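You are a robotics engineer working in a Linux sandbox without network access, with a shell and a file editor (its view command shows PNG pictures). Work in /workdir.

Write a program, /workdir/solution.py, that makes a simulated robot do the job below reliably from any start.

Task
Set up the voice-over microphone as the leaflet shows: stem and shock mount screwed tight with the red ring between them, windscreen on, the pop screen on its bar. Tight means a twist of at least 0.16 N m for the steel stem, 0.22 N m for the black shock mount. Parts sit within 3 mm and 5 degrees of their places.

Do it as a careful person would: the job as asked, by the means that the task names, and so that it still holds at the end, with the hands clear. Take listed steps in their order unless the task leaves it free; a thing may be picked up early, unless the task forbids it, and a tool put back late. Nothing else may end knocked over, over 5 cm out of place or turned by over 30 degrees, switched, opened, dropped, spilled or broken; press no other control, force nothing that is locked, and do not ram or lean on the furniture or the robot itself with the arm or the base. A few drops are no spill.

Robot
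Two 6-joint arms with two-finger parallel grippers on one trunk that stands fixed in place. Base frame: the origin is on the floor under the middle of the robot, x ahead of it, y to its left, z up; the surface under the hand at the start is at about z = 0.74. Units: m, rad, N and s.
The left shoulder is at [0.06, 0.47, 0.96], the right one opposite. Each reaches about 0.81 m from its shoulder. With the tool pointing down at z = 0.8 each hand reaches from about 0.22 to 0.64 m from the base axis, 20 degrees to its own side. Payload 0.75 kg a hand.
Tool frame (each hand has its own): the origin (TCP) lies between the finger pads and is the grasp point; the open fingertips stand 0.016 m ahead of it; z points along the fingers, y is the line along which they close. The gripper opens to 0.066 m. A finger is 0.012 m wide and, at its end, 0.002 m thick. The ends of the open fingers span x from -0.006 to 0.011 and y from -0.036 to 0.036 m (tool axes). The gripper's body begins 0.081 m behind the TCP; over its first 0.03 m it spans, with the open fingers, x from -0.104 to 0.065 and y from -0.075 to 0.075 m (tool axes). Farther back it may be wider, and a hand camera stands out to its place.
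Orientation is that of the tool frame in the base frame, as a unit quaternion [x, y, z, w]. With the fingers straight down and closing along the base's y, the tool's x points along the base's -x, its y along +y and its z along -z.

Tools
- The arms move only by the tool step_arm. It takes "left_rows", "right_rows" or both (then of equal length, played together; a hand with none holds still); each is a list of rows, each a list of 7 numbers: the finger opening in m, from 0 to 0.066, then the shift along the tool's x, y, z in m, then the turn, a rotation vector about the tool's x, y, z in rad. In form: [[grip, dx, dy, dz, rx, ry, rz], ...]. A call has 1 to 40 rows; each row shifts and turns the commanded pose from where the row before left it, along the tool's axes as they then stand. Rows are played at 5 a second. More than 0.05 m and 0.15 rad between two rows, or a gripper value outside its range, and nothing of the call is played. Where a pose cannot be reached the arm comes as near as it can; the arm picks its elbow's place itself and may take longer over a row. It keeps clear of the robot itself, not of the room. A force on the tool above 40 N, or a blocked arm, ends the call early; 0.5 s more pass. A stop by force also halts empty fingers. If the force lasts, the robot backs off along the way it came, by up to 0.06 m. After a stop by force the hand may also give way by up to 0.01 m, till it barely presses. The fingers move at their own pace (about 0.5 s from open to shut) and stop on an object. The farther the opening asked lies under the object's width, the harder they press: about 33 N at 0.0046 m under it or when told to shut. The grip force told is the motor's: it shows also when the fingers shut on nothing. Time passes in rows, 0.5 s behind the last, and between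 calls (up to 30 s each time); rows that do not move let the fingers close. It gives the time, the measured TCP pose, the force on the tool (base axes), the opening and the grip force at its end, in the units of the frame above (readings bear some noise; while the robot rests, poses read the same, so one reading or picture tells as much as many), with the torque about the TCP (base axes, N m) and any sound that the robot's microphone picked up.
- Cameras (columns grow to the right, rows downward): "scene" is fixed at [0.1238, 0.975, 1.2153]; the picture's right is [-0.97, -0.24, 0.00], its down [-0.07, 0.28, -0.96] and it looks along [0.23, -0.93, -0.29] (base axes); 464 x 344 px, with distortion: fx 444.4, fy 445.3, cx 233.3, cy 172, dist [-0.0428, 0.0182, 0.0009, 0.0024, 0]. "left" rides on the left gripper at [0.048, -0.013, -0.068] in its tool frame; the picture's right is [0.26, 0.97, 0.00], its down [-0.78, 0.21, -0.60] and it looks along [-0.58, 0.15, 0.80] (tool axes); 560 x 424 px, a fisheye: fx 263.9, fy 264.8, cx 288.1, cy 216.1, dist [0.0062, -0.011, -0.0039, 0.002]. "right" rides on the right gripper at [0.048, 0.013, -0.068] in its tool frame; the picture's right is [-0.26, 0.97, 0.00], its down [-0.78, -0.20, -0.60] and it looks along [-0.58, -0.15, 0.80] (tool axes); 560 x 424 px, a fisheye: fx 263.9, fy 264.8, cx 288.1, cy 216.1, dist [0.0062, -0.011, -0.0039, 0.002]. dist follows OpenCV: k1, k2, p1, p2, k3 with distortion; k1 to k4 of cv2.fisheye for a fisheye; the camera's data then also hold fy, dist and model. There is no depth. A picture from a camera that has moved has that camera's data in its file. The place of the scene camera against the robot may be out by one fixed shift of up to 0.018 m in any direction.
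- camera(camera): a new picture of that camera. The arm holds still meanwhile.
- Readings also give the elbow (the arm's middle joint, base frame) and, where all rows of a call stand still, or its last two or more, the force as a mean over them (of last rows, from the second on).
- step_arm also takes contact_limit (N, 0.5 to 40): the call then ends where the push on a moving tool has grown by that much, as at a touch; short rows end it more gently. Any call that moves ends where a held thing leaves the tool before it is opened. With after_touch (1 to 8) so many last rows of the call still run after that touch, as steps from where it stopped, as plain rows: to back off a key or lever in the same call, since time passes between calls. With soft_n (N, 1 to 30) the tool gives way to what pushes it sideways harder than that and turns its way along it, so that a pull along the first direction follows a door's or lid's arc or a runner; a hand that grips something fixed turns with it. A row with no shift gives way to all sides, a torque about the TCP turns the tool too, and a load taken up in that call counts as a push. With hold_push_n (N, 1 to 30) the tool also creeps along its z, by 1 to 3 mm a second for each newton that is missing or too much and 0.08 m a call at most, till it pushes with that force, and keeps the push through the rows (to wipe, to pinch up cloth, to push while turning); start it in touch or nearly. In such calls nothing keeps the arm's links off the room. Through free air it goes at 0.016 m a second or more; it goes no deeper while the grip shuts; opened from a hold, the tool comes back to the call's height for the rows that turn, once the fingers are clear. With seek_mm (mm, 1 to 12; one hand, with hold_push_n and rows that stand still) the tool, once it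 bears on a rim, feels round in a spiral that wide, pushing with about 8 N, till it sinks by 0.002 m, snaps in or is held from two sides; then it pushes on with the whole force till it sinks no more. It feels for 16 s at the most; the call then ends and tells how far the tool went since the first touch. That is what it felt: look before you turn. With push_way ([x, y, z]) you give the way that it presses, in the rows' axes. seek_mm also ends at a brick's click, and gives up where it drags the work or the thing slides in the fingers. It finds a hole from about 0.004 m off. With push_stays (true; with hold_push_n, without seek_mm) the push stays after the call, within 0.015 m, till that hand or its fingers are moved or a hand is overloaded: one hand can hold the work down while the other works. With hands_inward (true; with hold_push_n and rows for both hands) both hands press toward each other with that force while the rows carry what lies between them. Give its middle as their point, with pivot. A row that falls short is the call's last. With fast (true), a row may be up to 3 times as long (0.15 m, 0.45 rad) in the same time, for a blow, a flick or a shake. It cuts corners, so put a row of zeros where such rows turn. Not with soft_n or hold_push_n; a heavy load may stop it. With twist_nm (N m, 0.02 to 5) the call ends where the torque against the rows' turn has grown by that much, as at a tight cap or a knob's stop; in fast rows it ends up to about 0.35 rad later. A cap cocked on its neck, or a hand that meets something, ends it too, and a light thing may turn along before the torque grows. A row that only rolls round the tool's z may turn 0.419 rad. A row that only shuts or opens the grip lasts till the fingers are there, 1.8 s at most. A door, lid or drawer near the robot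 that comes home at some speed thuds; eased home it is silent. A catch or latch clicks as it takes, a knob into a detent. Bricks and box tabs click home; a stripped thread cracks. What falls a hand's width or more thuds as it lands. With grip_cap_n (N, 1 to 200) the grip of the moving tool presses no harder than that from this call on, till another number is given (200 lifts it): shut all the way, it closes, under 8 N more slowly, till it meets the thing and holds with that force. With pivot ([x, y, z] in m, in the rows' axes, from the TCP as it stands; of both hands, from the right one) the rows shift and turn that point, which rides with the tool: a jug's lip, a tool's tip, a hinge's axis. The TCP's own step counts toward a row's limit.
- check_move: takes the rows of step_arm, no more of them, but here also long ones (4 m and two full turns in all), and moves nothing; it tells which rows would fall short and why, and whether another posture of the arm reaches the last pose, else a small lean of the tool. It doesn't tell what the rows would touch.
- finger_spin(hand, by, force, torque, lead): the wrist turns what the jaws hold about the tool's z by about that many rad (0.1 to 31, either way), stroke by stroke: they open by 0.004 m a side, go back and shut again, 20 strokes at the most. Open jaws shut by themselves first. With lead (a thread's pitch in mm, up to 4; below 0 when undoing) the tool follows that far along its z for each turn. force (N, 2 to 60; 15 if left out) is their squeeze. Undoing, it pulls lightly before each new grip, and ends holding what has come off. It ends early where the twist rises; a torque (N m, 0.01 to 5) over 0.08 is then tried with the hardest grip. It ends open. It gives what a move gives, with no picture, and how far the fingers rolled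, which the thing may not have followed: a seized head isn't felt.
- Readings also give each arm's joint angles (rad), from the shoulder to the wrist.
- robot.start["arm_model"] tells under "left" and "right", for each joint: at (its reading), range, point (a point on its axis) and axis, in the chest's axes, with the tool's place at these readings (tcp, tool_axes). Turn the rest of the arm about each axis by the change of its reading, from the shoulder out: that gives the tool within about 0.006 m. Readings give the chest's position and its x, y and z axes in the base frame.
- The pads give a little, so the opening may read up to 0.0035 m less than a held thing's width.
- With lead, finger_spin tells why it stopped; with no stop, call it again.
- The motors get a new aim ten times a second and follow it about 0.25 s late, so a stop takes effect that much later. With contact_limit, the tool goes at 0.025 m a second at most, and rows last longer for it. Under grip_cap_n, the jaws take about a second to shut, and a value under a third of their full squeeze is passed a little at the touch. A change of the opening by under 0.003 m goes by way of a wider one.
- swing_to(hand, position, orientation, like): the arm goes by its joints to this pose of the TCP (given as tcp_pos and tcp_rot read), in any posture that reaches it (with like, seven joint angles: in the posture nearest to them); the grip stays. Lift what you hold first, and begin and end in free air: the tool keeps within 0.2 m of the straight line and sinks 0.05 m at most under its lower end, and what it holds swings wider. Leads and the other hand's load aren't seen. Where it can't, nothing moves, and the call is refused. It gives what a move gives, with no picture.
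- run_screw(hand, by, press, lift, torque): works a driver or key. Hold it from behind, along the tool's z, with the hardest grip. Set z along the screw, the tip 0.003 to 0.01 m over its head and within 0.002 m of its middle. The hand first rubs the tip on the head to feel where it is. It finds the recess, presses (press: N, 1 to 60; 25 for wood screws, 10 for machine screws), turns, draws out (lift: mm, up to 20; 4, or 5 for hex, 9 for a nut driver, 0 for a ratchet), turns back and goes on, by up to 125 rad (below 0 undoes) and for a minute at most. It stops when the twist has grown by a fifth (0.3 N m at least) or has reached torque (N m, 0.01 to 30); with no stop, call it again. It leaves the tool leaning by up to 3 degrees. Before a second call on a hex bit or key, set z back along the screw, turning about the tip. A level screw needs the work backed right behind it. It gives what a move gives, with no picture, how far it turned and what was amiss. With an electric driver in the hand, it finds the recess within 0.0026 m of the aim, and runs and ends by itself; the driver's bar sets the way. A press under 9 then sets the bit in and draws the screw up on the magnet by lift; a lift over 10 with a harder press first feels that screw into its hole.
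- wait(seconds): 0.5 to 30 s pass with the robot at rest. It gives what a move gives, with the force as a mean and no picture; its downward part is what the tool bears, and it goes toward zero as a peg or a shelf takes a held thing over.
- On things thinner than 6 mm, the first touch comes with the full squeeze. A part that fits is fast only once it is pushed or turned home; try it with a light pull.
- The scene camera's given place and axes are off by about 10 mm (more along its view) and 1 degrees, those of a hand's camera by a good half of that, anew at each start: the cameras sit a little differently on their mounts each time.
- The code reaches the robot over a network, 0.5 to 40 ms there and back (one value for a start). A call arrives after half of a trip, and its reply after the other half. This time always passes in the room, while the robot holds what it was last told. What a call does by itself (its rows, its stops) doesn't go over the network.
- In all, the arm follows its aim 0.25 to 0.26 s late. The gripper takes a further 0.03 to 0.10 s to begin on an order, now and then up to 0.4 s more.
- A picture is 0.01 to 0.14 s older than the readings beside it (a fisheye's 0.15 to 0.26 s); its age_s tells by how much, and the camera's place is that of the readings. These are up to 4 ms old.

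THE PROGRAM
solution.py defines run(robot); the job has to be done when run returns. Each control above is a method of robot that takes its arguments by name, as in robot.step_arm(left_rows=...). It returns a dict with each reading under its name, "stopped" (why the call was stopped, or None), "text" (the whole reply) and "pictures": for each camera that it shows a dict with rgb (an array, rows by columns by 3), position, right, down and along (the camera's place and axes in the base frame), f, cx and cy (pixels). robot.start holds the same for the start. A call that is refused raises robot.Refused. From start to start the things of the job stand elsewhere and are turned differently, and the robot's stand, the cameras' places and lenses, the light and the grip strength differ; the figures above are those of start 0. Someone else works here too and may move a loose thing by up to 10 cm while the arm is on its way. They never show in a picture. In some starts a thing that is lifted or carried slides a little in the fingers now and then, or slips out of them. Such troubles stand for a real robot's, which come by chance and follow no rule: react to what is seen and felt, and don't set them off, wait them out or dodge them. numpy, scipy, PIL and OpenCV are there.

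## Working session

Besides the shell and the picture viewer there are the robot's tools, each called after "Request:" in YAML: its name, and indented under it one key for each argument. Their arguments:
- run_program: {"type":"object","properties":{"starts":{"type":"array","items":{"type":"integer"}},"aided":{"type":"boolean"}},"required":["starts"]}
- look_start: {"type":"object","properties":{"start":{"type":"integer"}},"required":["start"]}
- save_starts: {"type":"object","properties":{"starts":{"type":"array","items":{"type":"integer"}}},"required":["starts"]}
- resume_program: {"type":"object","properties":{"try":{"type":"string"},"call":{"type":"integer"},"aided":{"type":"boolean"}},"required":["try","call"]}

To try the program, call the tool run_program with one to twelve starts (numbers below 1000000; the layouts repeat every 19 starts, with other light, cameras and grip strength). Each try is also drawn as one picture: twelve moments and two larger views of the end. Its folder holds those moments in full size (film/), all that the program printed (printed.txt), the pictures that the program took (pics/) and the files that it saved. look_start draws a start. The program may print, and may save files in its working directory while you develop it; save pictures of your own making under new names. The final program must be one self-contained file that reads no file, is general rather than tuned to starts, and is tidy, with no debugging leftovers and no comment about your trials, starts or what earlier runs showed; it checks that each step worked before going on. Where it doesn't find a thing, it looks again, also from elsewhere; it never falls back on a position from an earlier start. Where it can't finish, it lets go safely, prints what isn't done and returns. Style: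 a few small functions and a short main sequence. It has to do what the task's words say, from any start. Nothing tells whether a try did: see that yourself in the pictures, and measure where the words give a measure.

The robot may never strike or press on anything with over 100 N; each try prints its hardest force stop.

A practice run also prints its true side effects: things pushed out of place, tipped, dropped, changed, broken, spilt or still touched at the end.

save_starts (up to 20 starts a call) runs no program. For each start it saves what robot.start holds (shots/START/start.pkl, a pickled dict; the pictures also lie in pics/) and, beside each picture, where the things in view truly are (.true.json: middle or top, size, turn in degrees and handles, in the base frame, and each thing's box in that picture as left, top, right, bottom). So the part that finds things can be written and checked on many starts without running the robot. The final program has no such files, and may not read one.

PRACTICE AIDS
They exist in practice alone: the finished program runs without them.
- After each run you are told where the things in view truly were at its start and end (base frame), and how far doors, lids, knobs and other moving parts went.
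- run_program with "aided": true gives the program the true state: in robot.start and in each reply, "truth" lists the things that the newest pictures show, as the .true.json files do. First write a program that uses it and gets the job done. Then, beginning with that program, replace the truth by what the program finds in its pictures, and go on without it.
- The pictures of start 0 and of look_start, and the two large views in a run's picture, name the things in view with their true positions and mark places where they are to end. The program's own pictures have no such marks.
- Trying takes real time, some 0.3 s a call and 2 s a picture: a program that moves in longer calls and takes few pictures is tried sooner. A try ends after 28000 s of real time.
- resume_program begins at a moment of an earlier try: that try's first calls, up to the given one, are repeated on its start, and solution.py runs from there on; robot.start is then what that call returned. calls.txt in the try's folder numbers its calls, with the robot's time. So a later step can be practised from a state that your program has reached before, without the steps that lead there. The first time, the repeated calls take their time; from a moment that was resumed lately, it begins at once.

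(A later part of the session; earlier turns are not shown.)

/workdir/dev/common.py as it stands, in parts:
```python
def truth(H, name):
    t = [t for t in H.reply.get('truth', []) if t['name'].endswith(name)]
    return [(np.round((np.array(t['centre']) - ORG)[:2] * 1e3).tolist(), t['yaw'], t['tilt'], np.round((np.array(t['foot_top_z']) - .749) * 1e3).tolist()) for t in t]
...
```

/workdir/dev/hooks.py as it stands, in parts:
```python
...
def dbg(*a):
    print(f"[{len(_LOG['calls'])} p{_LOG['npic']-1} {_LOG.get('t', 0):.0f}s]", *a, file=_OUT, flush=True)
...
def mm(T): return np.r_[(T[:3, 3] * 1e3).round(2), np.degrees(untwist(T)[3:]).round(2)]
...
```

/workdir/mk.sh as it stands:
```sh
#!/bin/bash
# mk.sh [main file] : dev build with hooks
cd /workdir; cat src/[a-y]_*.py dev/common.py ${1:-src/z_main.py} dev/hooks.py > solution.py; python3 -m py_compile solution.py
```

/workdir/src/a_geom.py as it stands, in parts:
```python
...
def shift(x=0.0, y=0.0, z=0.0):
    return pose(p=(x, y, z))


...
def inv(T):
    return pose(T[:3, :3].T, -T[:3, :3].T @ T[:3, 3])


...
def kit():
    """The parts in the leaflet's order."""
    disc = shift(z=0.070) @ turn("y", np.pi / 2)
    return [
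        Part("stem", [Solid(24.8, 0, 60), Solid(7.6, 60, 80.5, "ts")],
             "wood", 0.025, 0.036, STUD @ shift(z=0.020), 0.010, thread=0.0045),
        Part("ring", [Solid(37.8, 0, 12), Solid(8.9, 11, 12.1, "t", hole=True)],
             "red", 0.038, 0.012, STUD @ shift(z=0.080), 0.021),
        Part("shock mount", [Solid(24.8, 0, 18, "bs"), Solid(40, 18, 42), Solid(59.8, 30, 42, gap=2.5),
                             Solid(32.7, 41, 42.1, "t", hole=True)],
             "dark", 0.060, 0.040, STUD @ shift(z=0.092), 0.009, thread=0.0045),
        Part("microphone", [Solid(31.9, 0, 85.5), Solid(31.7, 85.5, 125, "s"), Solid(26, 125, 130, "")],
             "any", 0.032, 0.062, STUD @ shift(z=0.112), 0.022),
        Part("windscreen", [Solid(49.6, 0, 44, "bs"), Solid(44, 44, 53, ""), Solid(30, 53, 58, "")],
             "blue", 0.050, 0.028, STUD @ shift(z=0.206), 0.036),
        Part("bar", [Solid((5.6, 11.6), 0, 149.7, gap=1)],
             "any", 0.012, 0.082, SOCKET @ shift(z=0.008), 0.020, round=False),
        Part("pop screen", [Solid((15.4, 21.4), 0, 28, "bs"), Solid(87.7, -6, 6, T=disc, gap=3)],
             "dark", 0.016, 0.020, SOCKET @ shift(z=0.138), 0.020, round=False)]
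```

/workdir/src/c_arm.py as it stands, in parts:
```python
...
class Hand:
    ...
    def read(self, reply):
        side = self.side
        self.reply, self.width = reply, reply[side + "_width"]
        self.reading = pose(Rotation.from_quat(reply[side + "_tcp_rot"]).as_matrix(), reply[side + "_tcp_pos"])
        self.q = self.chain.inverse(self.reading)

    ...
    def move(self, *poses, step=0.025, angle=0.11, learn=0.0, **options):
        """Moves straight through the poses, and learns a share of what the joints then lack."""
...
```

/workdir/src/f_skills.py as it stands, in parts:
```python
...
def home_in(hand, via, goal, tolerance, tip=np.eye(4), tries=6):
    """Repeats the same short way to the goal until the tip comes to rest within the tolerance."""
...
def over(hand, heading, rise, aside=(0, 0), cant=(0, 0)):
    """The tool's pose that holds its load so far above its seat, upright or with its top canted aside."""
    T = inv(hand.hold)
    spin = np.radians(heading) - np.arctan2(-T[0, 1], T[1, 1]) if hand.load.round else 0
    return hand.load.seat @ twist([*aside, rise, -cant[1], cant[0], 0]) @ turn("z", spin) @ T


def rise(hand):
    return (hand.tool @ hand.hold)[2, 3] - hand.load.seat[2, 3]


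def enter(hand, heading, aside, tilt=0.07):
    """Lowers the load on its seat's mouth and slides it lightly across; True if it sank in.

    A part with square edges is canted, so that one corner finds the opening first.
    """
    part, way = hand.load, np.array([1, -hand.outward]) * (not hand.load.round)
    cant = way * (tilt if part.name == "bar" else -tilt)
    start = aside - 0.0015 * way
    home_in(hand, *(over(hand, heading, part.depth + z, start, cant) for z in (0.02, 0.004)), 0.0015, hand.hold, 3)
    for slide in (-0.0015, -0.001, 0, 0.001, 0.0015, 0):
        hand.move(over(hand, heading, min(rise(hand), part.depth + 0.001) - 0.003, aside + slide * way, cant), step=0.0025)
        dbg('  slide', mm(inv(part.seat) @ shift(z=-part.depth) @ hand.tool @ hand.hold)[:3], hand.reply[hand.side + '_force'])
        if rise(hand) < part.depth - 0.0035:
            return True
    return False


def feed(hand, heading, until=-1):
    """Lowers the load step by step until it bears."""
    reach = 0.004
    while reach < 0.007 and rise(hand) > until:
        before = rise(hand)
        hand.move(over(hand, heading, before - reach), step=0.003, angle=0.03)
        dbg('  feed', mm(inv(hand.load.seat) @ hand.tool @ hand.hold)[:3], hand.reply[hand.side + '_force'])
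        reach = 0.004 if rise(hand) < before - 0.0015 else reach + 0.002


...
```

```bash
cd /workdir && for f in dev/common.py dev/t5.py dev/t6.py dev/hooks.py dev/d.sh dev/ov.py dev/lib.py dev/show.py dev/plantest.py; do echo "#### $f"; cat $f; done; ls runs | tail -20; ls start0/pics
```

```text
#### dev/common.py
def truth(H, name):
    t = [t for t in H.reply.get('truth', []) if t['name'].endswith(name)]
    return [(np.round((np.array(t['centre']) - ORG)[:2] * 1e3).tolist(), t['yaw'], t['tilt'], np.round((np.array(t['foot_top_z']) - .749) * 1e3).tolist()) for t in t]
ORG = np.zeros(3)
def st(H, tag, part):
    r = H.reply; P = H.tool @ H.hold if H.load is part else part.place
    dbg(part.name, tag, mm(P), 'F', r[H.side + '_force'], r[H.side + '_wrist_torque'], 'w', H.width, r[H.side + '_grasp_force'], truth(H, part.name), ('hold', mm(H.hold).round(1).tolist()) if H.load else '')
def begin(robot):
    B = Bench(robot)
    for H in B.hands: H.swing(resting(H))
    for H in B.hands[::-1]:
        for o in B.hands:
            if o is not H: park(B, o)
        wake(B, H); seen = {t['name']: t for t in robot.start['truth'] + H.reply['truth']}
        for x, y, z, az, tilt in ((-0.07, 0.1, 0.24, -10, -5), (-0.02, 0.28, 0.2, -65, 0)):
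            H.move(shift(x, y * H.outward, z) @ stance(az * H.outward, tilt), learn=.3); B.look(H); seen.update({t['name']: t for t in H.reply['truth']})
        ORG[:] = seen['microphone foot']['centre']
        for p in B.parts:
            for n, t in seen.items():
                if n.endswith(p.name): p.place = shift(*(np.array(t['centre']) - ORG)[:2])
    return B
def screw(B, part, height, nm):
    H, arc = plan_strokes(B, part, height); H.grip = min(OPEN, part.width + .012)
    bring(B, H, behind(arc[0])); B.look(H); done = 0
    for k in range(30):
        lift = shift(z=max(0, part.place[2, 3] - part.seat[2, 3])); way = [lift @ T for T in arc]
        H.move(*(way[::-1] if k else way[:1]), step=.007, angle=.14, learn=.4); dbg('miss', ((H.tool - way[0])[:3, 3] * 1e3).round(1))
        part.place = B.fit(B.look(H), part, lift @ part.seat, [.0003, .0003, .001, 0, 0, 0]).place
        H.set_grip(0)
        if part.place[2, 3] - part.seat[2, 3] > .0012:
            H.move(*way[1:], angle=.14); st(H, 'turned', part)
        else:
            log = []
            for T in [T for a, b in zip(way, way[1:]) for T in between(a, b, 1, .09)]:
                H.way = np.clip(H.way + (H.calibration.joints(T) - (H.calibration.joints(last) if log else H.q)) / .0005, -1, 1); last = T
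                q = H.calibration.joints(T); H.play([H.chain.forward(q + H.lead(q))]); t = H.reply[H.side + '_wrist_torque'][2]
                log.append((t, truth(H, part.name)[0][1], round(np.degrees(untwist(H.tool @ inv(T))[5]), 1).item()))
                done += t > nm
                if done > 10: break
            dbg(log); st(H, 'turned', part); dbg(truth(H, 'foot'), truth(H, 'stem'))
        H.move(H.tool); H.set_grip(part.width + .012)
        if done > 10: break
    H.move(behind(H.tool), step=0.008)
    part.place = B.fit(B.look(H), part, lift @ part.seat, [.0003, .0003, .001, 0, 0, 0]).place; st(H, 'tight', part)
#### dev/t5.py
def run(robot):
    B = begin(robot)
    for part in B.parts:
        H, tilt, a, b = plan_grasp(B, part)
        pick(B, H, part, a, tilt); insert(B, H, b); release(B, H)
        if part.thread: screw(B, part, .055 if part.name == 'stem' else .04, .19 if part.name == 'stem' else .3)
        t = truth(H, part.name)
        if t and part.name in ('microphone', 'bar'):
            dz = shift(z=t[0][3][0] / 1e3 - part.seat[2, 3]); part.seat = dz @ part.seat; nxt = B.parts[B.parts.index(part) + 1]; nxt.seat = dz @ nxt.seat
        part.place, part.seated = part.seat, True
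    park(B, H)
#### dev/t6.py
def run(robot):
    B = begin(robot)
    for part in B.parts[5:]:
        keep = [p.place for p in B.parts[:5]]
        for p in B.parts[:5]: p.place = p.seat
        H, tilt, a, b = plan_grasp(B, part)
        for p, k in zip(B.parts, keep): p.place = k
        pick(B, H, part, a, tilt); travel(B, H, over(H, b, part.depth + .025)); v = B.look(H); st(H, 'over', part)
        for n in range(10):
            if part.name != 'bar':
                bar = B.parts[5]; bar.place = B.fit(v, bar, bar.seat, [.0002, .0002, 0, .012, .012, .01]).place; st(H, 'lean', bar)
                part.seat = bar.place @ shift(z=.130)
            ok = enter(H, b, np.zeros(2)); B.look(H); st(H, f'enter {ok}', part)
            if ok and n >= 6: break
            H.move(shift(z=.02) @ H.tool, step=.005, learn=.5); v = B.look(H)
        else: return
        feed(H, b, -.015); B.look(H); st(H, 'fed', part)
        release(B, H)
        part.seat = SOCKET @ shift(z=truth(H, part.name)[0][3][0] / 1e3); part.seated = True
    park(B, H)
#### dev/hooks.py

# ---- dev hooks
import pickle as _pk, traceback as _tb, sys as _sys, time as _time
np.set_printoptions(linewidth=200, suppress=True)
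_LOG = {'calls': [], 'fits': [], 'npic': 0}
_OUT = open('dbg.txt', 'w')
def dbg(*a):
    print(f"[{len(_LOG['calls'])} p{_LOG['npic']-1} {_LOG.get('t', 0):.0f}s]", *a, file=_OUT, flush=True)
class _Proxy:
    def __init__(s, r): s._r = r; s.start = r.start; s.Refused = r.Refused
    def __getattr__(s, n):
        def f(**kw):
            r = getattr(s._r, n)(**kw)
            _LOG['npic'] += len(r.get('pictures', {})); _LOG['t'] = r.get('time_s', _LOG.get('t', 0))
            _LOG['calls'].append((n, kw, {k: v for k, v in r.items() if k != 'pictures'}))
            extra = [l for l in r['text'].split('\n') if not l.startswith(('time_s', 'left_', 'right_', 'chest', 'taken', 'stops so far')) and 'joints allow' not in l]
            if extra: dbg('  <<', n, ' | '.join(extra)[:400])
            return r
        return f
_fit0 = Fit.__init__
def _fit(self, view, edges, guess, spread, *a, **k):
    _fit0(self, view, edges, guess, spread, *a, **k)
    T = guess @ self.change; fr = _sys._getframe(1); tag = fr.f_code.co_name + ':' + getattr(fr.f_locals.get('part'), 'name', '')
    _LOG['fits'].append(dict(pic=getattr(view, 'idx', -1), tag=tag, T=T, E=edges(inv(T)[:3, 3]).astype(np.float32), guess=guess, spread=spread, share=self.share, free=np.packbits(view.free)))
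    dbg(f'  fit {tag} share {self.share:.2f} n {self.count} |u| {length(self.u):.1f} d', (spread @ self.u * 1e3).round(1))
Fit.__init__ = _fit
_view0 = View.__init__
def _view(self, *a):
    _view0(self, *a); self.idx = _LOG['npic'] - 1
View.__init__ = _view
def mm(T): return np.r_[(T[:3, 3] * 1e3).round(2), np.degrees(untwist(T)[3:]).round(2)]
_run0 = run
def run(robot):
    try:
        _run0(_Proxy(robot))
    except BaseException:
        dbg(_tb.format_exc()); raise
    finally:
        dbg('cpu', _time.process_time()); _pk.dump(_LOG, open('log.pkl', 'wb'))
#### dev/d.sh
#!/bin/bash
# d.sh RUNDIRGLOB pattern : compact dbg lines
grep -v "  fit" /workdir/runs/$1/dbg.txt | grep -E "${2:-.}" | sed -E "s/  */ /g; s/ 0\. 0\. 0\. \]/]/; s/, /,/g; s/\[ /[/g" | cut -c1-${3:-230}
#### dev/ov.py
from lib import *
# ov.py RUN idxlist ncols scale [crop x0,y0,x1,y1 in flipped picture]
run=sys.argv[1]; P=pics(run); L=pickle.load(open(rundir(run)+'/log.pkl','rb')); sc=float(sys.argv[4]); ims=[]
for i in eval(sys.argv[2]):
    if P[i][1]=='scene': ims.append(cv2.resize(gam(P[i][2]['rgb'][:,:,::-1]),None,fx=sc*1.2,fy=sc*1.2,interpolation=cv2.INTER_CUBIC)); continue
    v=View(P[i][2]); F=[f for f in L['fits'] if f['pic']==i%len(P)]
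    if F: v.free=np.unpackbits(F[-1]['free']).reshape(v.free.shape)
    im=overlay(v,[(f['T'],f['E']) for f in F],sc,False)
    if len(sys.argv)>5: x0,y0,x1,y1=[int(c*sc) for c in eval(sys.argv[5])]; im=im[y0:y1,x0:x1].copy()
    cv2.putText(im,f'{i} '+' '.join(f"{f['tag']} {f['share']:.2f}" for f in F),(5,14),0,0.45,(0,255,255),1); ims.append(im)
cv2.imwrite('/workdir/pics/v.png',mosaic(ims,int(sys.argv[3])))
#### dev/lib.py
import glob,pickle,json,sys,time
for _f in sorted(glob.glob('/workdir/src/[a-y]_*.py')): exec(compile(open(_f).read(),_f,'exec'))
from show import *
np.set_printoptions(linewidth=200,suppress=True)
def overlay(view,TE,sc=1.5,mask=True):
    im=gam(np.clip(view.rgb[:,:,::-1],0,255))
    if mask: im[cv2.morphologyEx(view.free,cv2.MORPH_GRADIENT,np.ones((2,2)))>0]=(255,0,255)
    im=cv2.resize(im,None,fx=sc,fy=sc,interpolation=cv2.INTER_CUBIC)
    for (T,E),col in zip(TE,[(0,255,0),(0,255,255),(255,255,0),(0,0,255),(255,0,0)]*3):
        for p in view.project(at(T,E[:,:3])): cv2.circle(im,tuple((((p+.5)*sc-.5)*16).astype(int).tolist()),12,col,-1,cv2.LINE_AA,4)
    return im[::-1,::-1].copy()
def toolpose(d,side): return pose(Rotation.from_quat(d[side+'_tcp_rot']).as_matrix(),d[side+'_tcp_pos'])
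#### dev/show.py
import sys,pickle,numpy as np,cv2,glob,json,os
def rundir(run):
    a=str(run).split('_'); return sorted(glob.glob(f'/workdir/runs/{int(a[0]):03d}_start'+(a[1] if len(a)>1 else '*')))[0]
def pics(run):
    out=[]
    for f in sorted(glob.glob(rundir(run)+'/pics/*.png'),key=lambda f:(int(os.path.basename(f).split('_')[0]),f)):
        n=os.path.basename(f)[:-4]
        if n.startswith('000'): continue
        p=json.load(open(f[:-4]+'.json')); p={k:(np.array(v) if isinstance(v,list) else v) for k,v in p.items()}
        p['rgb']=cv2.imread(f)[:,:,::-1].copy()
        out.append((n,n.split('_')[1],p))
    return out
def mosaic(ims,n):
    h=max(i.shape[0] for i in ims); w=max(i.shape[1] for i in ims)
    ims=[np.pad(i,((0,h-i.shape[0]),(0,w-i.shape[1]),(0,0))) for i in ims]
    while len(ims)%n: ims.append(ims[0]*0)
    return np.vstack([np.hstack(ims[i:i+n]) for i in range(0,len(ims),n)])
def gam(im,g=0.7): return (255*(im/255.)**g).astype(np.uint8)
if __name__=='__main__':
    P=pics(sys.argv[1]); idx=eval(sys.argv[2]) if len(sys.argv)>2 and sys.argv[2]!='-' else range(len(P)); n=int(sys.argv[3]) if len(sys.argv)>3 else 3; sc=float(sys.argv[4]) if len(sys.argv)>4 else 1
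    ims=[]
    for i in idx:
        t,c,p=P[i]; im=gam(p['rgb'][:,:,::-1])
        if c!='scene': im=im[::-1,::-1]
        im=cv2.resize(im,None,fx=sc,fy=sc,interpolation=cv2.INTER_CUBIC if sc>1 else cv2.INTER_AREA)
        cv2.putText(im,f'{i} {t}',(5,16),0,0.5,(0,255,255),1); ims.append(im)
    cv2.imwrite('/workdir/pics/v.png',mosaic(ims,n))
#### dev/plantest.py
from lib import *
import lib
def dbg(*a): print('  ',*a)
lib.dbg=dbg; lib.mm=lambda T: (T[:3,3]*1e3).round()
class R: pass
for s in map(int,sys.argv[1:]):
    r=R(); r.start=pickle.load(open(f'../shots/{s}/start.pkl','rb')); B=Bench(r)
    seen={t['name']:t for f in glob.glob(f'../shots/{s}/pics/*.true.json') for t in (lambda j: j if isinstance(j,list) else j['things'])(json.load(open(f)))}
    c=lambda t: np.array(t.get('centre') or t.get('middle'))
    o=c(seen['microphone foot']); print(s,o)
    home={'stem':(-.07,.11),'ring':(-.07,.19),'shock mount':(.045,.15),'microphone':(.06,-.115),'windscreen':(.05,-.195),'bar':(-.07,-.11),'pop screen':(-.06,-.185)}
    for H in B.hands: H.calibration=Calibration(H.chain,o[0],o[1],0)
    for p in B.parts:
        p.place=shift(*home[p.name])
        for n,t in seen.items():
            if n.endswith(p.name): p.place=shift(*(c(t)-o)[:2])
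    t0=time.time()
    for p in B.parts:
        try: plan_grasp(B,p)
        except Failed as e: print(e)
        p.place=p.seat
        if p.thread: plan_strokes(B,p,.055 if p.name=='stem' else .04)
    print(time.time()-t0)
002_start3
003_start1
004_start1
005_start1
006_start3
007_start1
008_start1
008_start10
008_start4
009_start1
009_start23
009_start48
010_start1
011_start3
011_start4
012_start3
012_start4
013_start3
013_start4
000_left.json
000_left.png
000_right.json
000_right.png
000_scene.json
000_scene.png
```

View /workdir/start0/pics/000_scene.png

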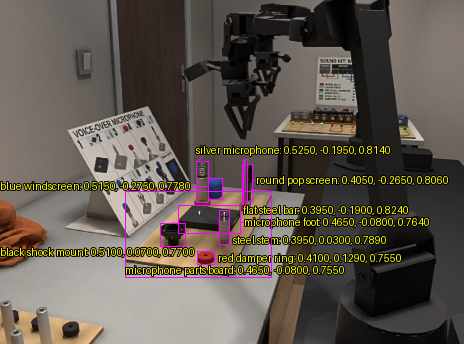

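```bash
cd /workdir && dev/d.sh 013_start3 . 200 | awk '/plan pop/{f=1} f' | head -130
```

```text
[124 p29 125s] plan pop screen 3.93 right [50,90,90]
[124 p29 125s] travel right 0.65 [-58.03 0.99 209.8 ] [-60. -209.88 209.8 ] [-60. -209.88 89.8 ]
[129 p30 139s] home [2.8 0.6 1.2] [-0.3 -0.6 -0.1]
[130 p30 142s] home [1.9 0. 0.6] [0. -0. -0.1]
[131 p30 145s] home [0.1 -1.1 -0. ] [0.2 0.1 0.1]
[133 p31 146s] pop screen at [-60.4 -185.07 0.] F [-5.2,-2.5,4.2] [0.19,0.05,0.18] w 0.0363 0.1 [([-60.0,-185.0],-90.0,0,[0.0,114.0])] 
[136 p32 148s] pop screen shut [-60.22 -185.53 0.14 -1.2 0.4 0.06] F [-4.0,-3.1,6.0] [-0.18,0.0,0.05] w 0.015 23.0 [([-59.0,-184.0],-90.0,0,[0.0,114.0])] ('hold',[18.7,0.2,23.0,97.0,-95.9,-45.8])
[139 p33 151s] pop screen lifted [-62.38 -186.72 39.42 -1.53 0.45 -0.01] F [6.0,2.6,-7.6] [-0.17,-0.06,-0.18] w 0.015 22.7 [([-62.0,-185.0],-90.0,0,[39.0,154.0])] ('hold',[18.6,0.2,22.9,97.0,-95.9,-45
[139 p33 151s] travel right 0.59 [-62.26 -192.26 188.42] [-42.1 -6.31 211.84] [-42.1 -6.31 211.84]
[142 p34 155s] pop screen over [-43.22 2.17 185.08 -0.14 0.03 0.4 ] F [-6.3,-5.5,1.8] [-0.04,0.12,0.24] w 0.015 22.7 [([-43.0,3.0],-90.0,1,[183.0,299.0])] ('hold',[18.6,0.2,22.9,96.9,-95.9,-45.9])
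[142 p34 155s] bar lean [-42. -0.01 6. 0.1 -0.12 0.04] F [-6.3,-5.5,1.8] [-0.04,0.12,0.24] w 0.015 22.7 [([-42.0,0.0],-89.0,0,[6.0,156.0])] ('hold',[18.6,0.2,22.9,96.9,-95.9,-45.9])
[143 p34 157s] home [0.2 -0.4 0.4] [0.2 0. 0.1]
[144 p34 158s] slide [-1.51 -1.27 -2.47] [0.1,-1.2,2.3]
[145 p34 159s] slide [0.91 0.55 -3.65] [-2.5,-3.4,0.5]
[147 p35 160s] pop screen enter True [-40.51 0.44 152.83 4.44 -4.43 -0.34] F [-2.8,-2.4,0.6] [0.14,0.1,0.09] w 0.015 23.2 [([-45.0,-4.0],-90.0,7,[147.0,270.0])] ('hold',[18.6,0.3,22.9,96.9,-95.9,-45.9
[150 p36 162s] bar lean [-41.98 -0.01 6. 0.24 -0.08 -0.02] F [1.1,1.2,-5.9] [-0.02,-0.08,-0.19] w 0.015 22.4 [([-42.0,0.0],-90.0,0,[6.0,156.0])] ('hold',[18.6,0.2,22.9,96.8,-95.9,-45.9])
[151 p36 164s] home [0.8 -0.4 0.2] [-0. -0.1 -0. ]
[152 p36 165s] slide [-0.92 -2.09 -0.34] [0.7,-0.4,3.8]
[153 p36 166s] slide [0.14 0.12 -0.18] [-6.0,-4.0,2.8]
[154 p36 167s] slide [1.56 0.66 -0.17] [-6.7,-4.6,2.2]
[155 p36 168s] slide [1.34 1.57 -0.6 ] [-4.8,-3.7,2.3]
[156 p36 168s] slide [1.99 2.02 -1.82] [-6.0,-4.7,1.8]
[157 p36 169s] slide [-0.08 -0.55 -5.78] [9.4,6.8,-4.0]
[159 p37 170s] pop screen enter True [-42.05 -0.85 150.46 4.27 -4.14 -0.12] F [8.3,5.7,-3.7] [0.05,0.08,0.28] w 0.015 22.9 [([-46.0,-5.0],-90.0,7,[145.0,268.0])] ('hold',[18.6,0.2,22.9,96.9,-95.9,-46.
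[162 p38 173s] bar lean [-41.98 -0.01 6. 0.15 -0.08 -0.04] F [0.6,1.1,-5.7] [-0.03,-0.09,-0.23] w 0.015 23.1 [([-42.0,0.0],-90.0,0,[6.0,156.0])] ('hold',[18.6,0.2,22.9,96.8,-95.9,-46.0])
[163 p38 174s] home [-0.8 -0.6 0.4] [0. 0.1 -0.2]
[164 p38 175s] slide [-1.58 -0.66 0.37] [-0.6,-0.9,5.3]
[165 p38 176s] slide [0.48 0.46 0.35] [-5.3,-4.4,2.7]
[166 p38 177s] slide [1.33 0.67 0.48] [1.0,0.2,4.9]
[167 p38 178s] slide [2.92 2.17 0.39] [-6.0,-4.5,2.1]
[168 p38 179s] slide [0.78 2.54 0.25] [-2.6,-1.9,4.9]
[169 p38 180s] slide [1.48 1.04 0.56] [8.1,5.7,-1.0]
[171 p39 181s] pop screen enter False [-40.95 0.42 156.46 4.39 -4.4 -0.02] F [7.0,5.0,-1.4] [0.04,0.07,0.28] w 0.015 23.5 [([-46.0,-4.0],-90.0,7,[151.0,274.0])] ('hold',[18.6,0.2,22.9,96.8,-95.9,-46.0
[174 p40 183s] bar lean [-41.99 -0.01 6. 0.25 -0.1 -0.07] F [0.6,2.0,-5.9] [0.0,-0.13,-0.26] w 0.015 22.8 [([-42.0,0.0],-90.0,0,[6.0,156.0])] ('hold',[18.6,0.2,22.9,96.8,-95.9,-46.0])
[175 p40 185s] home [0.3 -0.6 0.5] [-0.2 0. 0.4]
[176 p40 186s] slide [-1.77 -2.03 -1.92] [1.0,-0.1,3.3]
[177 p40 187s] slide [-0.7 -0.61 -3.14] [-5.3,-5.6,2.5]
[178 p40 188s] slide [0.24 0.28 -5.12] [-6.1,-4.5,1.6]
[180 p41 189s] pop screen enter True [-41.77 -0.11 151.06 4.62 -4.05 -0.06] F [-5.2,-5.8,1.6] [-0.02,-0.02,0.09] w 0.015 22.9 [([-46.0,-5.0],-90.0,7,[145.0,269.0])] ('hold',[18.6,0.2,22.9,96.8,-95.9,-
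[183 p42 191s] bar lean [-41.98 -0.02 6. 0.37 -0.06 -0.06] F [0.3,1.8,-6.5] [-0.04,-0.07,-0.27] w 0.015 23.2 [([-42.0,0.0],-90.0,0,[6.0,156.0])] ('hold',[18.6,0.2,22.9,96.8,-95.9,-46.0])
[184 p42 193s] home [-0.1 -0.2 -0.2] [0. 0.1 0.1]
[185 p42 194s] slide [-0.78 -1.52 0.56] [0.6,-1.8,5.1]
[186 p42 195s] slide [0.19 -0.21 0.26] [-5.7,-3.8,3.1]
[187 p42 196s] slide [1.85 1.1 0.31] [-5.0,-4.8,2.6]
[188 p42 196s] slide [2.51 1.43 0.37] [-5.8,-5.4,4.2]
[189 p42 197s] slide [2.57 2.45 0.73] [-6.3,-4.8,2.3]
[190 p42 198s] slide [-0.27 0.41 0.29] [6.4,6.5,-2.2]
[192 p43 199s] pop screen enter False [-42.76 -0.24 156.6 4.73 -4.37 0.4 ] F [6.8,5.5,-2.7] [-0.14,-0.15,-0.2] w 0.015 22.3 [([-47.0,-5.0],-89.0,8,[151.0,275.0])] ('hold',[18.6,0.2,22.9,96.8,-95.9,-46
[195 p44 202s] bar lean [-41.99 -0.01 6. 0.16 -0.16 -0.03] F [0.4,1.5,-5.8] [-0.02,-0.14,-0.25] w 0.015 22.7 [([-42.0,0.0],-90.0,0,[6.0,156.0])] ('hold',[18.6,0.2,22.8,96.8,-95.9,-46.1])
[196 p44 203s] home [-1.4 -0. -0.2] [0.1 -0. 0.3]
[197 p44 204s] slide [-1.41 -0.72 0.47] [0.9,-0.4,4.4]
[198 p44 205s] slide [0.15 0.17 0.63] [-5.9,-4.7,3.2]
[199 p44 206s] slide [0.9 0.67 0.37] [-2.8,-3.4,5.0]
[200 p44 207s] slide [1.42 1.91 0.39] [-5.9,-4.3,2.1]
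[201 p44 208s] slide [1.78 2.47 0.49] [1.2,-0.2,5.6]
[202 p44 209s] slide [0.24 0.28 0.53] [6.9,5.8,-1.2]
[204 p45 210s] pop screen enter False [-41.92 -0.47 156.51 4.43 -4.42 -0.2 ] F [7.8,4.8,-1.9] [0.06,0.07,0.28] w 0.015 23.4 [([-46.0,-5.0],-90.0,7,[151.0,274.0])] ('hold',[18.6,0.2,22.8,96.8,-95.9,-46
[207 p46 212s] bar lean [-41.98 -0.01 6. 0.33 0.04 -0.04] F [0.7,1.0,-5.9] [-0.01,-0.08,-0.31] w 0.015 22.9 [([-42.0,0.0],-90.0,0,[6.0,156.0])] ('hold',[18.6,0.2,22.8,96.8,-95.9,-46.2])
[208 p46 214s] home [0.6 -1.7 0.2] [-0.2 -0.1 -0. ]
[209 p46 215s] home [-0.5 0.3 -0.3] [-0.1 -0. 0.1]
[210 p46 216s] slide [0.52 -1.47 0.43] [0.2,1.4,4.9]
[211 p46 217s] slide [-0.25 -0.34 0.42] [-4.2,-4.9,5.0]
[212 p46 218s] slide [1.18 1.06 0.5 ] [-4.8,-4.9,3.2]
[213 p46 219s] slide [2.06 1.85 0.41] [-6.2,-5.7,3.0]
[214 p46 220s] slide [2.56 3.35 0.24] [-6.3,-4.2,2.6]
[215 p46 221s] slide [1.12 1.12 0.57] [6.2,5.0,-1.4]
[217 p47 222s] pop screen enter False [-40.73 0.27 156.69 4.83 -4.13 -0.26] F [7.0,4.9,-1.0] [0.13,0.11,0.14] w 0.015 22.9 [([-45.0,-4.0],-90.0,8,[151.0,275.0])] ('hold',[18.6,0.2,22.8,96.8,-95.9,-46.
[220 p48 225s] bar lean [-42. -0.01 6. 0.23 -0.15 -0.05] F [0.9,1.7,-6.3] [-0.03,-0.1,-0.26] w 0.015 22.8 [([-42.0,0.0],-90.0,0,[6.0,156.0])] ('hold',[18.6,0.2,22.8,96.8,-95.9,-46.2])
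[221 p48 226s] home [-1.9 1. 0.1] [0.3 0.2 0.4]
[222 p48 228s] home [-0.9 0.5 0.2] [0. 0.1 0.1]
[223 p48 229s] slide [-0.21 -1.05 0.42] [2.1,1.2,4.2]
[224 p48 230s] slide [0.39 -0.83 0.17] [1.2,-0.7,5.9]
[225 p48 231s] slide [1.51 1.05 0.62] [-5.0,-4.8,2.7]
[226 p48 232s] slide [2.13 1.38 0.53] [-6.2,-5.8,1.7]
[227 p48 232s] slide [2.23 1.6 0.52] [-5.3,-5.2,3.1]
[228 p48 233s] slide [1.62 1.87 0.29] [5.8,5.0,2.5]
[230 p49 234s] pop screen enter False [-41.1 1.31 156.46 4.79 -4.43 -0.2 ] F [6.3,4.9,2.1] [-0.13,-0.2,-0.22] w 0.015 22.6 [([-45.0,-3.0],-90.0,8,[151.0,274.0])] ('hold',[18.6,0.2,22.8,96.8,-95.9,-46.
[233 p50 237s] bar lean [-41.99 -0.01 6. 0.25 -0.12 -0.01] F [1.4,2.4,-7.2] [-0.07,-0.07,-0.18] w 0.015 23.2 [([-42.0,0.0],-90.0,0,[6.0,156.0])] ('hold',[18.6,0.2,22.8,96.8,-95.9,-46.2])
[234 p50 238s] home [-0.6 -0.6 0.5] [0.1 -0.3 0.1]
[235 p50 240s] slide [-1.79 -1.61 0.47] [-4.9,-4.9,4.1]
[236 p50 240s] slide [1.03 -0.44 0.54] [-6.4,-4.0,3.5]
[237 p50 241s] slide [2.43 0.6 0.33] [-3.8,-3.3,2.8]
[238 p50 242s] slide [2.08 1.48 0.51] [-6.1,-5.7,2.9]
[239 p50 243s] slide [2.75 1.95 0.44] [-5.2,-5.8,2.6]
[240 p50 244s] slide [1.88 0.21 0.56] [6.8,6.2,-1.9]
[242 p51 245s] pop screen enter False [-40.58 -0.58 156.6 4.54 -4.04 -0.12] F [6.8,5.9,-2.6] [-0.13,-0.15,-0.17] w 0.015 22.7 [([-45.0,-5.0],-90.0,7,[151.0,274.0])] ('hold',[18.6,0.2,22.8,96.8,-95.9,-
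[245 p52 248s] bar lean [-41.99 -0.01 6. 0.17 -0.12 -0.05] F [0.9,1.3,-5.7] [-0.05,-0.09,-0.27] w 0.015 23.3 [([-42.0,0.0],-90.0,0,[6.0,156.0])] ('hold',[18.6,0.2,22.8,96.8,-95.9,-46.2])
[246 p52 249s] home [-2.4 0.7 -0.6] [-0. -0.1 0.5]
[247 p52 251s] home [0.5 -0.9 0.5] [0.2 0.1 -0.1]
[248 p52 252s] slide [-1.92 -0.94 0.46] [-4.3,-3.9,5.8]
[249 p52 253s] slide [-0.41 -0.47 0.54] [-7.1,-4.4,1.8]
[250 p52 254s] slide [0.61 0.89 0.56] [-4.8,-5.3,2.3]
[251 p52 254s] slide [2.44 2.46 0.75] [-5.3,-5.6,2.4]
[252 p52 255s] slide [2.13 2.66 0.56] [-1.2,-1.4,4.1]
[253 p52 256s] slide [0.89 0.84 0.79] [7.7,7.0,-2.4]
[255 p53 257s] pop screen enter False [-41.05 0.27 156.73 4.45 -4.06 -0.41] F [6.9,5.6,-1.9] [-0.02,0.05,0.2] w 0.015 22.5 [([-45.0,-4.0],-90.0,7,[151.0,274.0])] ('hold',[18.6,0.2,22.8,96.8,-95.9,-46.
[258 p54 260s] cpu 10.596464188
```

```bash
cd /workdir && python3 - <<'E'
import re
s=open('src/f_skills.py').read()
a=s.index('def enter('); b=s.index('def feed(')
s=s[:a]+'''def enter(hand, heading, aside):
    """Lowers the load on its seat's mouth and slides it lightly across; True if it sank in.

    A part with square edges is canted, so that one corner finds the opening first.
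    """
    part, way = hand.load, np.array([1, -hand.outward]) * (not hand.load.round)
    cant, end = (0.07 * way, 0.002) if part.name == "bar" else (-0.1 * way, 0.008)
    slide = aside + way * np.vstack([np.linspace([-0.0025, -0.004], [end, end], 8), [0, 0]])
    home_in(hand, *(over(hand, heading, part.depth + z, slide[0], cant) for z in (0.02, 0.004)), 0.0015, hand.hold, 3)
    for spot in slide:
        hand.move(over(hand, heading, min(rise(hand), part.depth + 0.001) - 0.0035, spot, cant), step=0.0025)
        dbg('  slide', mm(inv(part.seat) @ shift(z=-part.depth) @ hand.tool @ hand.hold)[:3], hand.reply[hand.side + '_force'], truth(hand, 'bar'))
        if rise(hand) < part.depth - 0.004:
            return True
    return False


'''+s[b:]
open('src/f_skills.py','w').write(s)
s=open('src/a_geom.py').read()
s=s.replace('SOCKET @ shift(z=0.008), 0.020','SOCKET @ shift(z=0.006), 0.022').replace('SOCKET @ shift(z=0.138), 0.020','SOCKET @ shift(z=0.136), 0.020')
open('src/a_geom.py','w').write(s)
s=open('dev/t6.py').read()
s=s.replace("if ok and n >= 6: break","if ok and n >= (3 if part.name == 'bar' else 6): break")
open('dev/t6.py','w').write(s)
E
./mk.sh dev/t6.py
```

```text
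(no output)
```

Request:
run_program:
  starts: [3,4]
  aided: true

```text
start 3: the program ran to its end; ended at 235 s after 220 calls; force stops 0; side effects: none; picture: runs/014_start3/film.png
truly, at the start (base frame, m): red damper ring middle [0.34, 0.139, 0.755], turned 19.0 degrees; silver microphone middle [0.475, -0.145, 0.814], turned -90.0 degrees; blue windscreen middle [0.465, -0.225, 0.778], turned -90.0 degrees; flat steel bar middle [0.345, -0.14, 0.824], turned -90.0 degrees; round pop screen middle [0.355, -0.215, 0.806], turned -90.0 degrees; steel stem middle [0.345, 0.08, 0.789], turned -90.0 degrees; black shock mount middle [0.471, 0.108, 0.77], turned 6.0 degrees; microphone foot middle [0.415, -0.03, 0.764], turned -90.0 degrees; microphone parts board middle [0.415, -0.03, 0.755], turned -90.0 degrees; microphone leaflet middle [0.657, -0.077, 0.873], turned -90.0 degrees
truly, at the end (base frame, m): red damper ring middle [0.34, 0.139, 0.755], turned 19.0 degrees; silver microphone middle [0.475, -0.145, 0.814], turned -90.0 degrees; blue windscreen middle [0.465, -0.225, 0.778], turned -90.0 degrees; flat steel bar middle [0.373, -0.03, 0.83], turned -90.0 degrees; round pop screen middle [0.373, -0.029, 0.944], turned -90.0 degrees; steel stem middle [0.345, 0.08, 0.789], turned -90.0 degrees; black shock mount middle [0.471, 0.108, 0.77], turned 6.0 degrees; silver sleeve middle [0.495, 0.545, 0.792], turned -90.0 degrees; black thumb nut middle [0.495, 0.485, 0.757], turned -90.0 degrees; silver sleeve middle [0.56, 0.545, 0.792], turned -90.0 degrees; black thumb nut middle [0.555, 0.485, 0.757], turned -90.0 degrees; black thumb nut middle [0.615, 0.485, 0.757], turned -90.0 degrees; white dust filter middle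 [0.675, 0.535, 0.802], turned -90.0 degrees

start 4: the program ran to its end; ended at 256 s after 233 calls; force stops 0; side effects: none; picture: runs/014_start4/film.png
truly, at the start (base frame, m): red damper ring middle [0.445, 0.21, 0.755], turned -90.0 degrees; silver microphone middle [0.575, -0.095, 0.814], turned -90.0 degrees; blue windscreen middle [0.576, -0.168, 0.778], turned 74.0 degrees; flat steel bar middle [0.445, -0.09, 0.824], turned -90.0 degrees; round pop screen middle [0.455, -0.165, 0.806], turned -90.0 degrees; steel stem middle [0.445, 0.13, 0.789], turned -90.0 degrees; black shock mount middle [0.56, 0.17, 0.77], turned -90.0 degrees; microphone foot middle [0.515, 0.02, 0.764], turned -90.0 degrees; microphone parts board middle [0.515, 0.02, 0.755], turned -90.0 degrees
truly, at the end (base frame, m): red damper ring middle [0.445, 0.21, 0.755], turned -90.0 degrees; silver microphone middle [0.575, -0.095, 0.814], turned -90.0 degrees; blue windscreen middle [0.576, -0.168, 0.778], turned 74.0 degrees; flat steel bar middle [0.473, 0.02, 0.83], turned -90.0 degrees; round pop screen middle [0.473, 0.02, 0.944], turned -90.0 degrees; steel stem middle [0.445, 0.13, 0.789], turned -90.0 degrees; black shock mount middle [0.56, 0.17, 0.77], turned -90.0 degrees; silver sleeve middle [0.595, 0.595, 0.792], turned -90.0 degrees; black thumb nut middle [0.595, 0.535, 0.757], turned -90.0 degrees; silver sleeve middle [0.66, 0.595, 0.792], turned -90.0 degrees; black thumb nut middle [0.655, 0.535, 0.757], turned -90.0 degrees
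```

```bash
cd /workdir && for s in 3 4; do dev/d.sh 014_start$s "enter|slide|feed|fed|released|<<" 100 | sed -E 's/^\[[0-9]+ p[0-9]+ [0-9]+s\] //' | awk '/slide|feed/{sub(/\] \[.*/,"]"); sub(/slide /,""); printf "%s ", $0; next} {sub(/ F .*/,""); print}'; done
```

```text
[-2.56 -2.79 -0.24] [-1.76 -2.57 -0.35] [1.41 -0.64 -2.88] [1.11 -1.04 -5.83] bar enter True [-40.84 -0.91 21.32 -3.69 4.11 -0.16]
[-0.98 -4.17 -0.83] [-0.26 -2.35 -1.35] [0.4 -1.03 -1.54] [0.63 -1.1 -1.73] [1.04 -0.32 -3.64] [1.74 1.08 -5.76] bar enter True [-43.64 0.14 23.07 -4.83 5.95 0.34]
[-1.56 -2.84 -0.93] [-1.3 -1.71 -0.85] [-1.41 -0.47 -3.28] [-0.5 -0.05 -5.71] bar enter True [-42.6 -0.17 22.25 -3.84 4.15 0.44]
[-1.64 -4.68 -1.14] [0.09 -2.27 -1.39] [-0.65 -1.08 -3.35] [-0.32 -0.92 -4.72] bar enter True [-42.03 -0.6 23.25 -3.71 3.92 0.12]
feed [-0.16 -0.25 12.62] feed [0.04 0.05 8.55] feed [-0.14 -0. 5.06] feed [0.3 0.46 1.19] feed [0.28 0.52 -1.18] feed [0.8 0.85 -1.27] feed [2.66 1.77 -1.27] bar fed [-42.66 0.31 4.66 -0.78 1.79 0.22]
bar released [-43.55 0.01 5.53 -0.11 0.47 0.22]
[-0.88 -4.17 -0.32] [1.34 -1.54 -0.15] [2.89 0.08 -0.29] [4.22 1.82 -0.4 ] [5.34 3.91 -0.54] [5.94 5.25 -3.69] [7.62 7.06 -4.81] pop screen enter True [-34.71 6.6 151.04 6. -5.78 -0.06]
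[-1.52 -4.12 -0.04] [0.99 -1.11 0.03] [3.06 0.56 0.21] [2.91 2.48 -0.43] [4.01 3.52 -2.28] [5.73 5.27 -5.44] pop screen enter True [-36.25 4.89 150.76 6.06 -5.87 0.09]
[-2.62 -3.65 -0.2 ] [-0.63 0.47 0.05] [0.24 1.5 0.1 ] [2.43 2.89 0.55] [4.48 4.11 0.49] [6.05 4.61 -2.87] [6.79 5.82 -4.39] pop screen enter True [-35.41 6.05 151.54 5.71 -5.89 -0.32]
[-2.23 -4.11 -0.19] [-1.35 -1.1 -0.28] [-0.5 1.07 -0.11] [2.61 1.74 0.32] [4.19 3.06 -1.92] [6.04 4.74 -4.74] pop screen enter True [-36.42 4.62 151.45 5.75 -5.93 -0.24]
[-2.99 -2.99 -0.17] [-0.96 -0.82 -0.19] [0.4 0.61 0.39] [2.24 2.44 0.37] [3.99 3.67 0.45] [4.68 4.61 -2.79] [6.28 6.29 -5. ] pop screen enter True [-35.36 6.04 150.9 5.94 -5.56 0.05]
[-2.26 -3.67 0.07] [0.48 -1.47 0.22] [1.13 1.18 0.13] [2.87 1.99 0.31] [4.39 3.09 -2.43] [5.2 5.31 -4.54] pop screen enter True [-36.83 4.8 151.43 6.05 -5.95 0.02]
[-1.68 -2.99 -0.12] [-0.14 -0.84 0.24] [0.79 1.47 0.44] [2.98 2.36 0.53] [4.52 3.11 -2.77] [5.85 5.11 -4.9 ] pop screen enter True [-35.6 5.3 151.08 5.95 -5.94 0.03]
feed [0.37 0.93 11.98] feed [-0.5 -0.27 7.53] feed [0.59 -0.45 3.7 ] feed [0.34 0.33 2.57] feed [1.08 1.41 2.59] pop screen fed [-41.24 1.61 138.58 0.69 -0.27 -0.37]
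pop screen released [-41.8 0.25 138.04 0.32 0.13 -0.37]
[-1.05 -3.82 -0.48] [-0.62 -1.94 -0.77] [-0.71 -1.91 -0.73] [-0.61 -1.57 -0.6 ] [0.47 -1.48 -1.61] [0.41 -0.8 -4.8 ] bar enter True [-41.25 -0.85 23.2 -3.92 3.86 0.05]
[-1.07 -1.97 0.55] [-0.97 -2.24 0.49] [-0.57 -1.84 0.42] [0.41 -1.77 -0.26] [0.62 -1.18 -3.65] [1.1 -0.63 -6.56] bar enter True [-41.03 -0.59 21.38 -4.53 4.04 0.21]
[-1.63 -3.77 -0.92] [0.3 -1.64 -0.98] [0.51 -1.88 -1.04] [0.37 -1.81 -1.05] [1.77 -0.26 -1.27] [2.44 0.7 -1.18] [3.76 0.15 -1.94] [3.74 -0.36 -4.26] bar enter True [-40.43 -0.48 23.82 -4.78 5.49 -0.12]
[-1.81 -3.02 -1.01] [-1.07 -2.38 -1.3 ] [2.3 -1.74 -1.64] [2.06 -1.8 -1.55] [1.9 -1.52 -1.53] [2.36 -0.84 -1.63] [2.88 -0.21 -5.02] bar enter True [-40.01 -0.62 23.09 -4.01 4.93 -0.1 ]
feed [2.47 -1.21 13.51] feed [1.86 -1.29 7.86] feed [1.65 -1.54 4.05] feed [1.82 -0.81 -0.16] feed [2.91 0.02 -1.41] feed [3.01 -0.02 -1.41] bar fed [-39.43 -0.16 4.61 -0.24 -0.45 0.47]
bar released [-39.46 -0. 5.1 -0.25 -0.09 0.47]
[-3.18 -3.4 0.68] [-0.13 -1.56 1.04] [1.11 -0.14 0.36] [1.12 2.34 -3.91] [2.32 4.39 -5.38] pop screen enter True [-35.39 5.59 149.48 6.46 -3.62 0.3 ]
[-1.2 -4.13 -0.13] [0.54 -1.07 -0.26] [1.12 0.03 -0.41] [1.85 3.11 -0.45] [2.21 5.4 -1.75] [2.19 6.02 -5.6 ] pop screen enter True [-35.55 5.87 150.18 6.22 -3.63 0.19]
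[-1.9 -4.56 -0.34] [-1.47 -2.06 -0.27] [0.11 1.16 -0.08] [1.08 2.22 0.1 ] [5.02 3.29 -0.61] [5.42 4.45 -4.2 ] pop screen enter True [-36.51 4.45 151.85 5.77 -5.97 0.05]
[-2.28 -3.79 -0.53] [-1.37 -2.76 -0.65] [-0.14 0.4 -0.05] [2.02 1.6 0.09] [3.46 2.96 0.06] [5.6 4.47 -4.29] pop screen enter True [-36.08 4.58 151.8 5.77 -5.52 -0.05]
[-1.48 -3.86 -0.62] [-0.97 -2.13 -0.34] [-0.13 0.44 -0.15] [1.15 2.15 -0. ] [2.75 3.21 0.02] [4.89 4.43 -3.85] [6.49 6.75 -4.78] pop screen enter True [-34.86 6.95 151.49 5.88 -5.44 0.02]
[-2.1 -4.45 -0.32] [-1.32 -1.5 -0.09] [1.56 0.23 -0.15] [3.12 1.28 -0.2 ] [4.83 3.38 -0.74] [5.54 4.17 -0.56] [5.92 5.21 -4.54] pop screen enter True [-36.26 5.56 151.04 5.87 -5.56 -0.02]
[-3.02 -3.53 -0.66] [-1.63 -1.93 -0.56] [0.3 1.49 -0.09] [0.44 1.93 -0.03] [2.17 3.16 0.03] [4.9 5.12 -0.01] [5.46 6.08 -3.92] [7.18 7.25 -6.27] pop screen enter True [-35.18 7.19 149.96 5.96 -5.72 -0.02]
feed [-0.87 0. 10.46] feed [-0.04 0.36 7.66] feed [-0.39 -0.17 3.27] feed [0.4 0.85 2.25] feed [0.04 1.21 2.24] pop screen fed [-43.07 0.75 138.3 0.75 -0.47 -0.03]
pop screen released [-42.61 -0.4 138.29 0.09 0.04 -0.03]
```

```bash
cd /workdir && sed -i 's/SOCKET @ shift(z=0.136), 0.020/SOCKET @ shift(z=0.138), 0.018/' src/a_geom.py && cd dev && python3 show.py 14_3 "[2,3,4,7,8,9]" 3 1
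```

```text
(no output)
```

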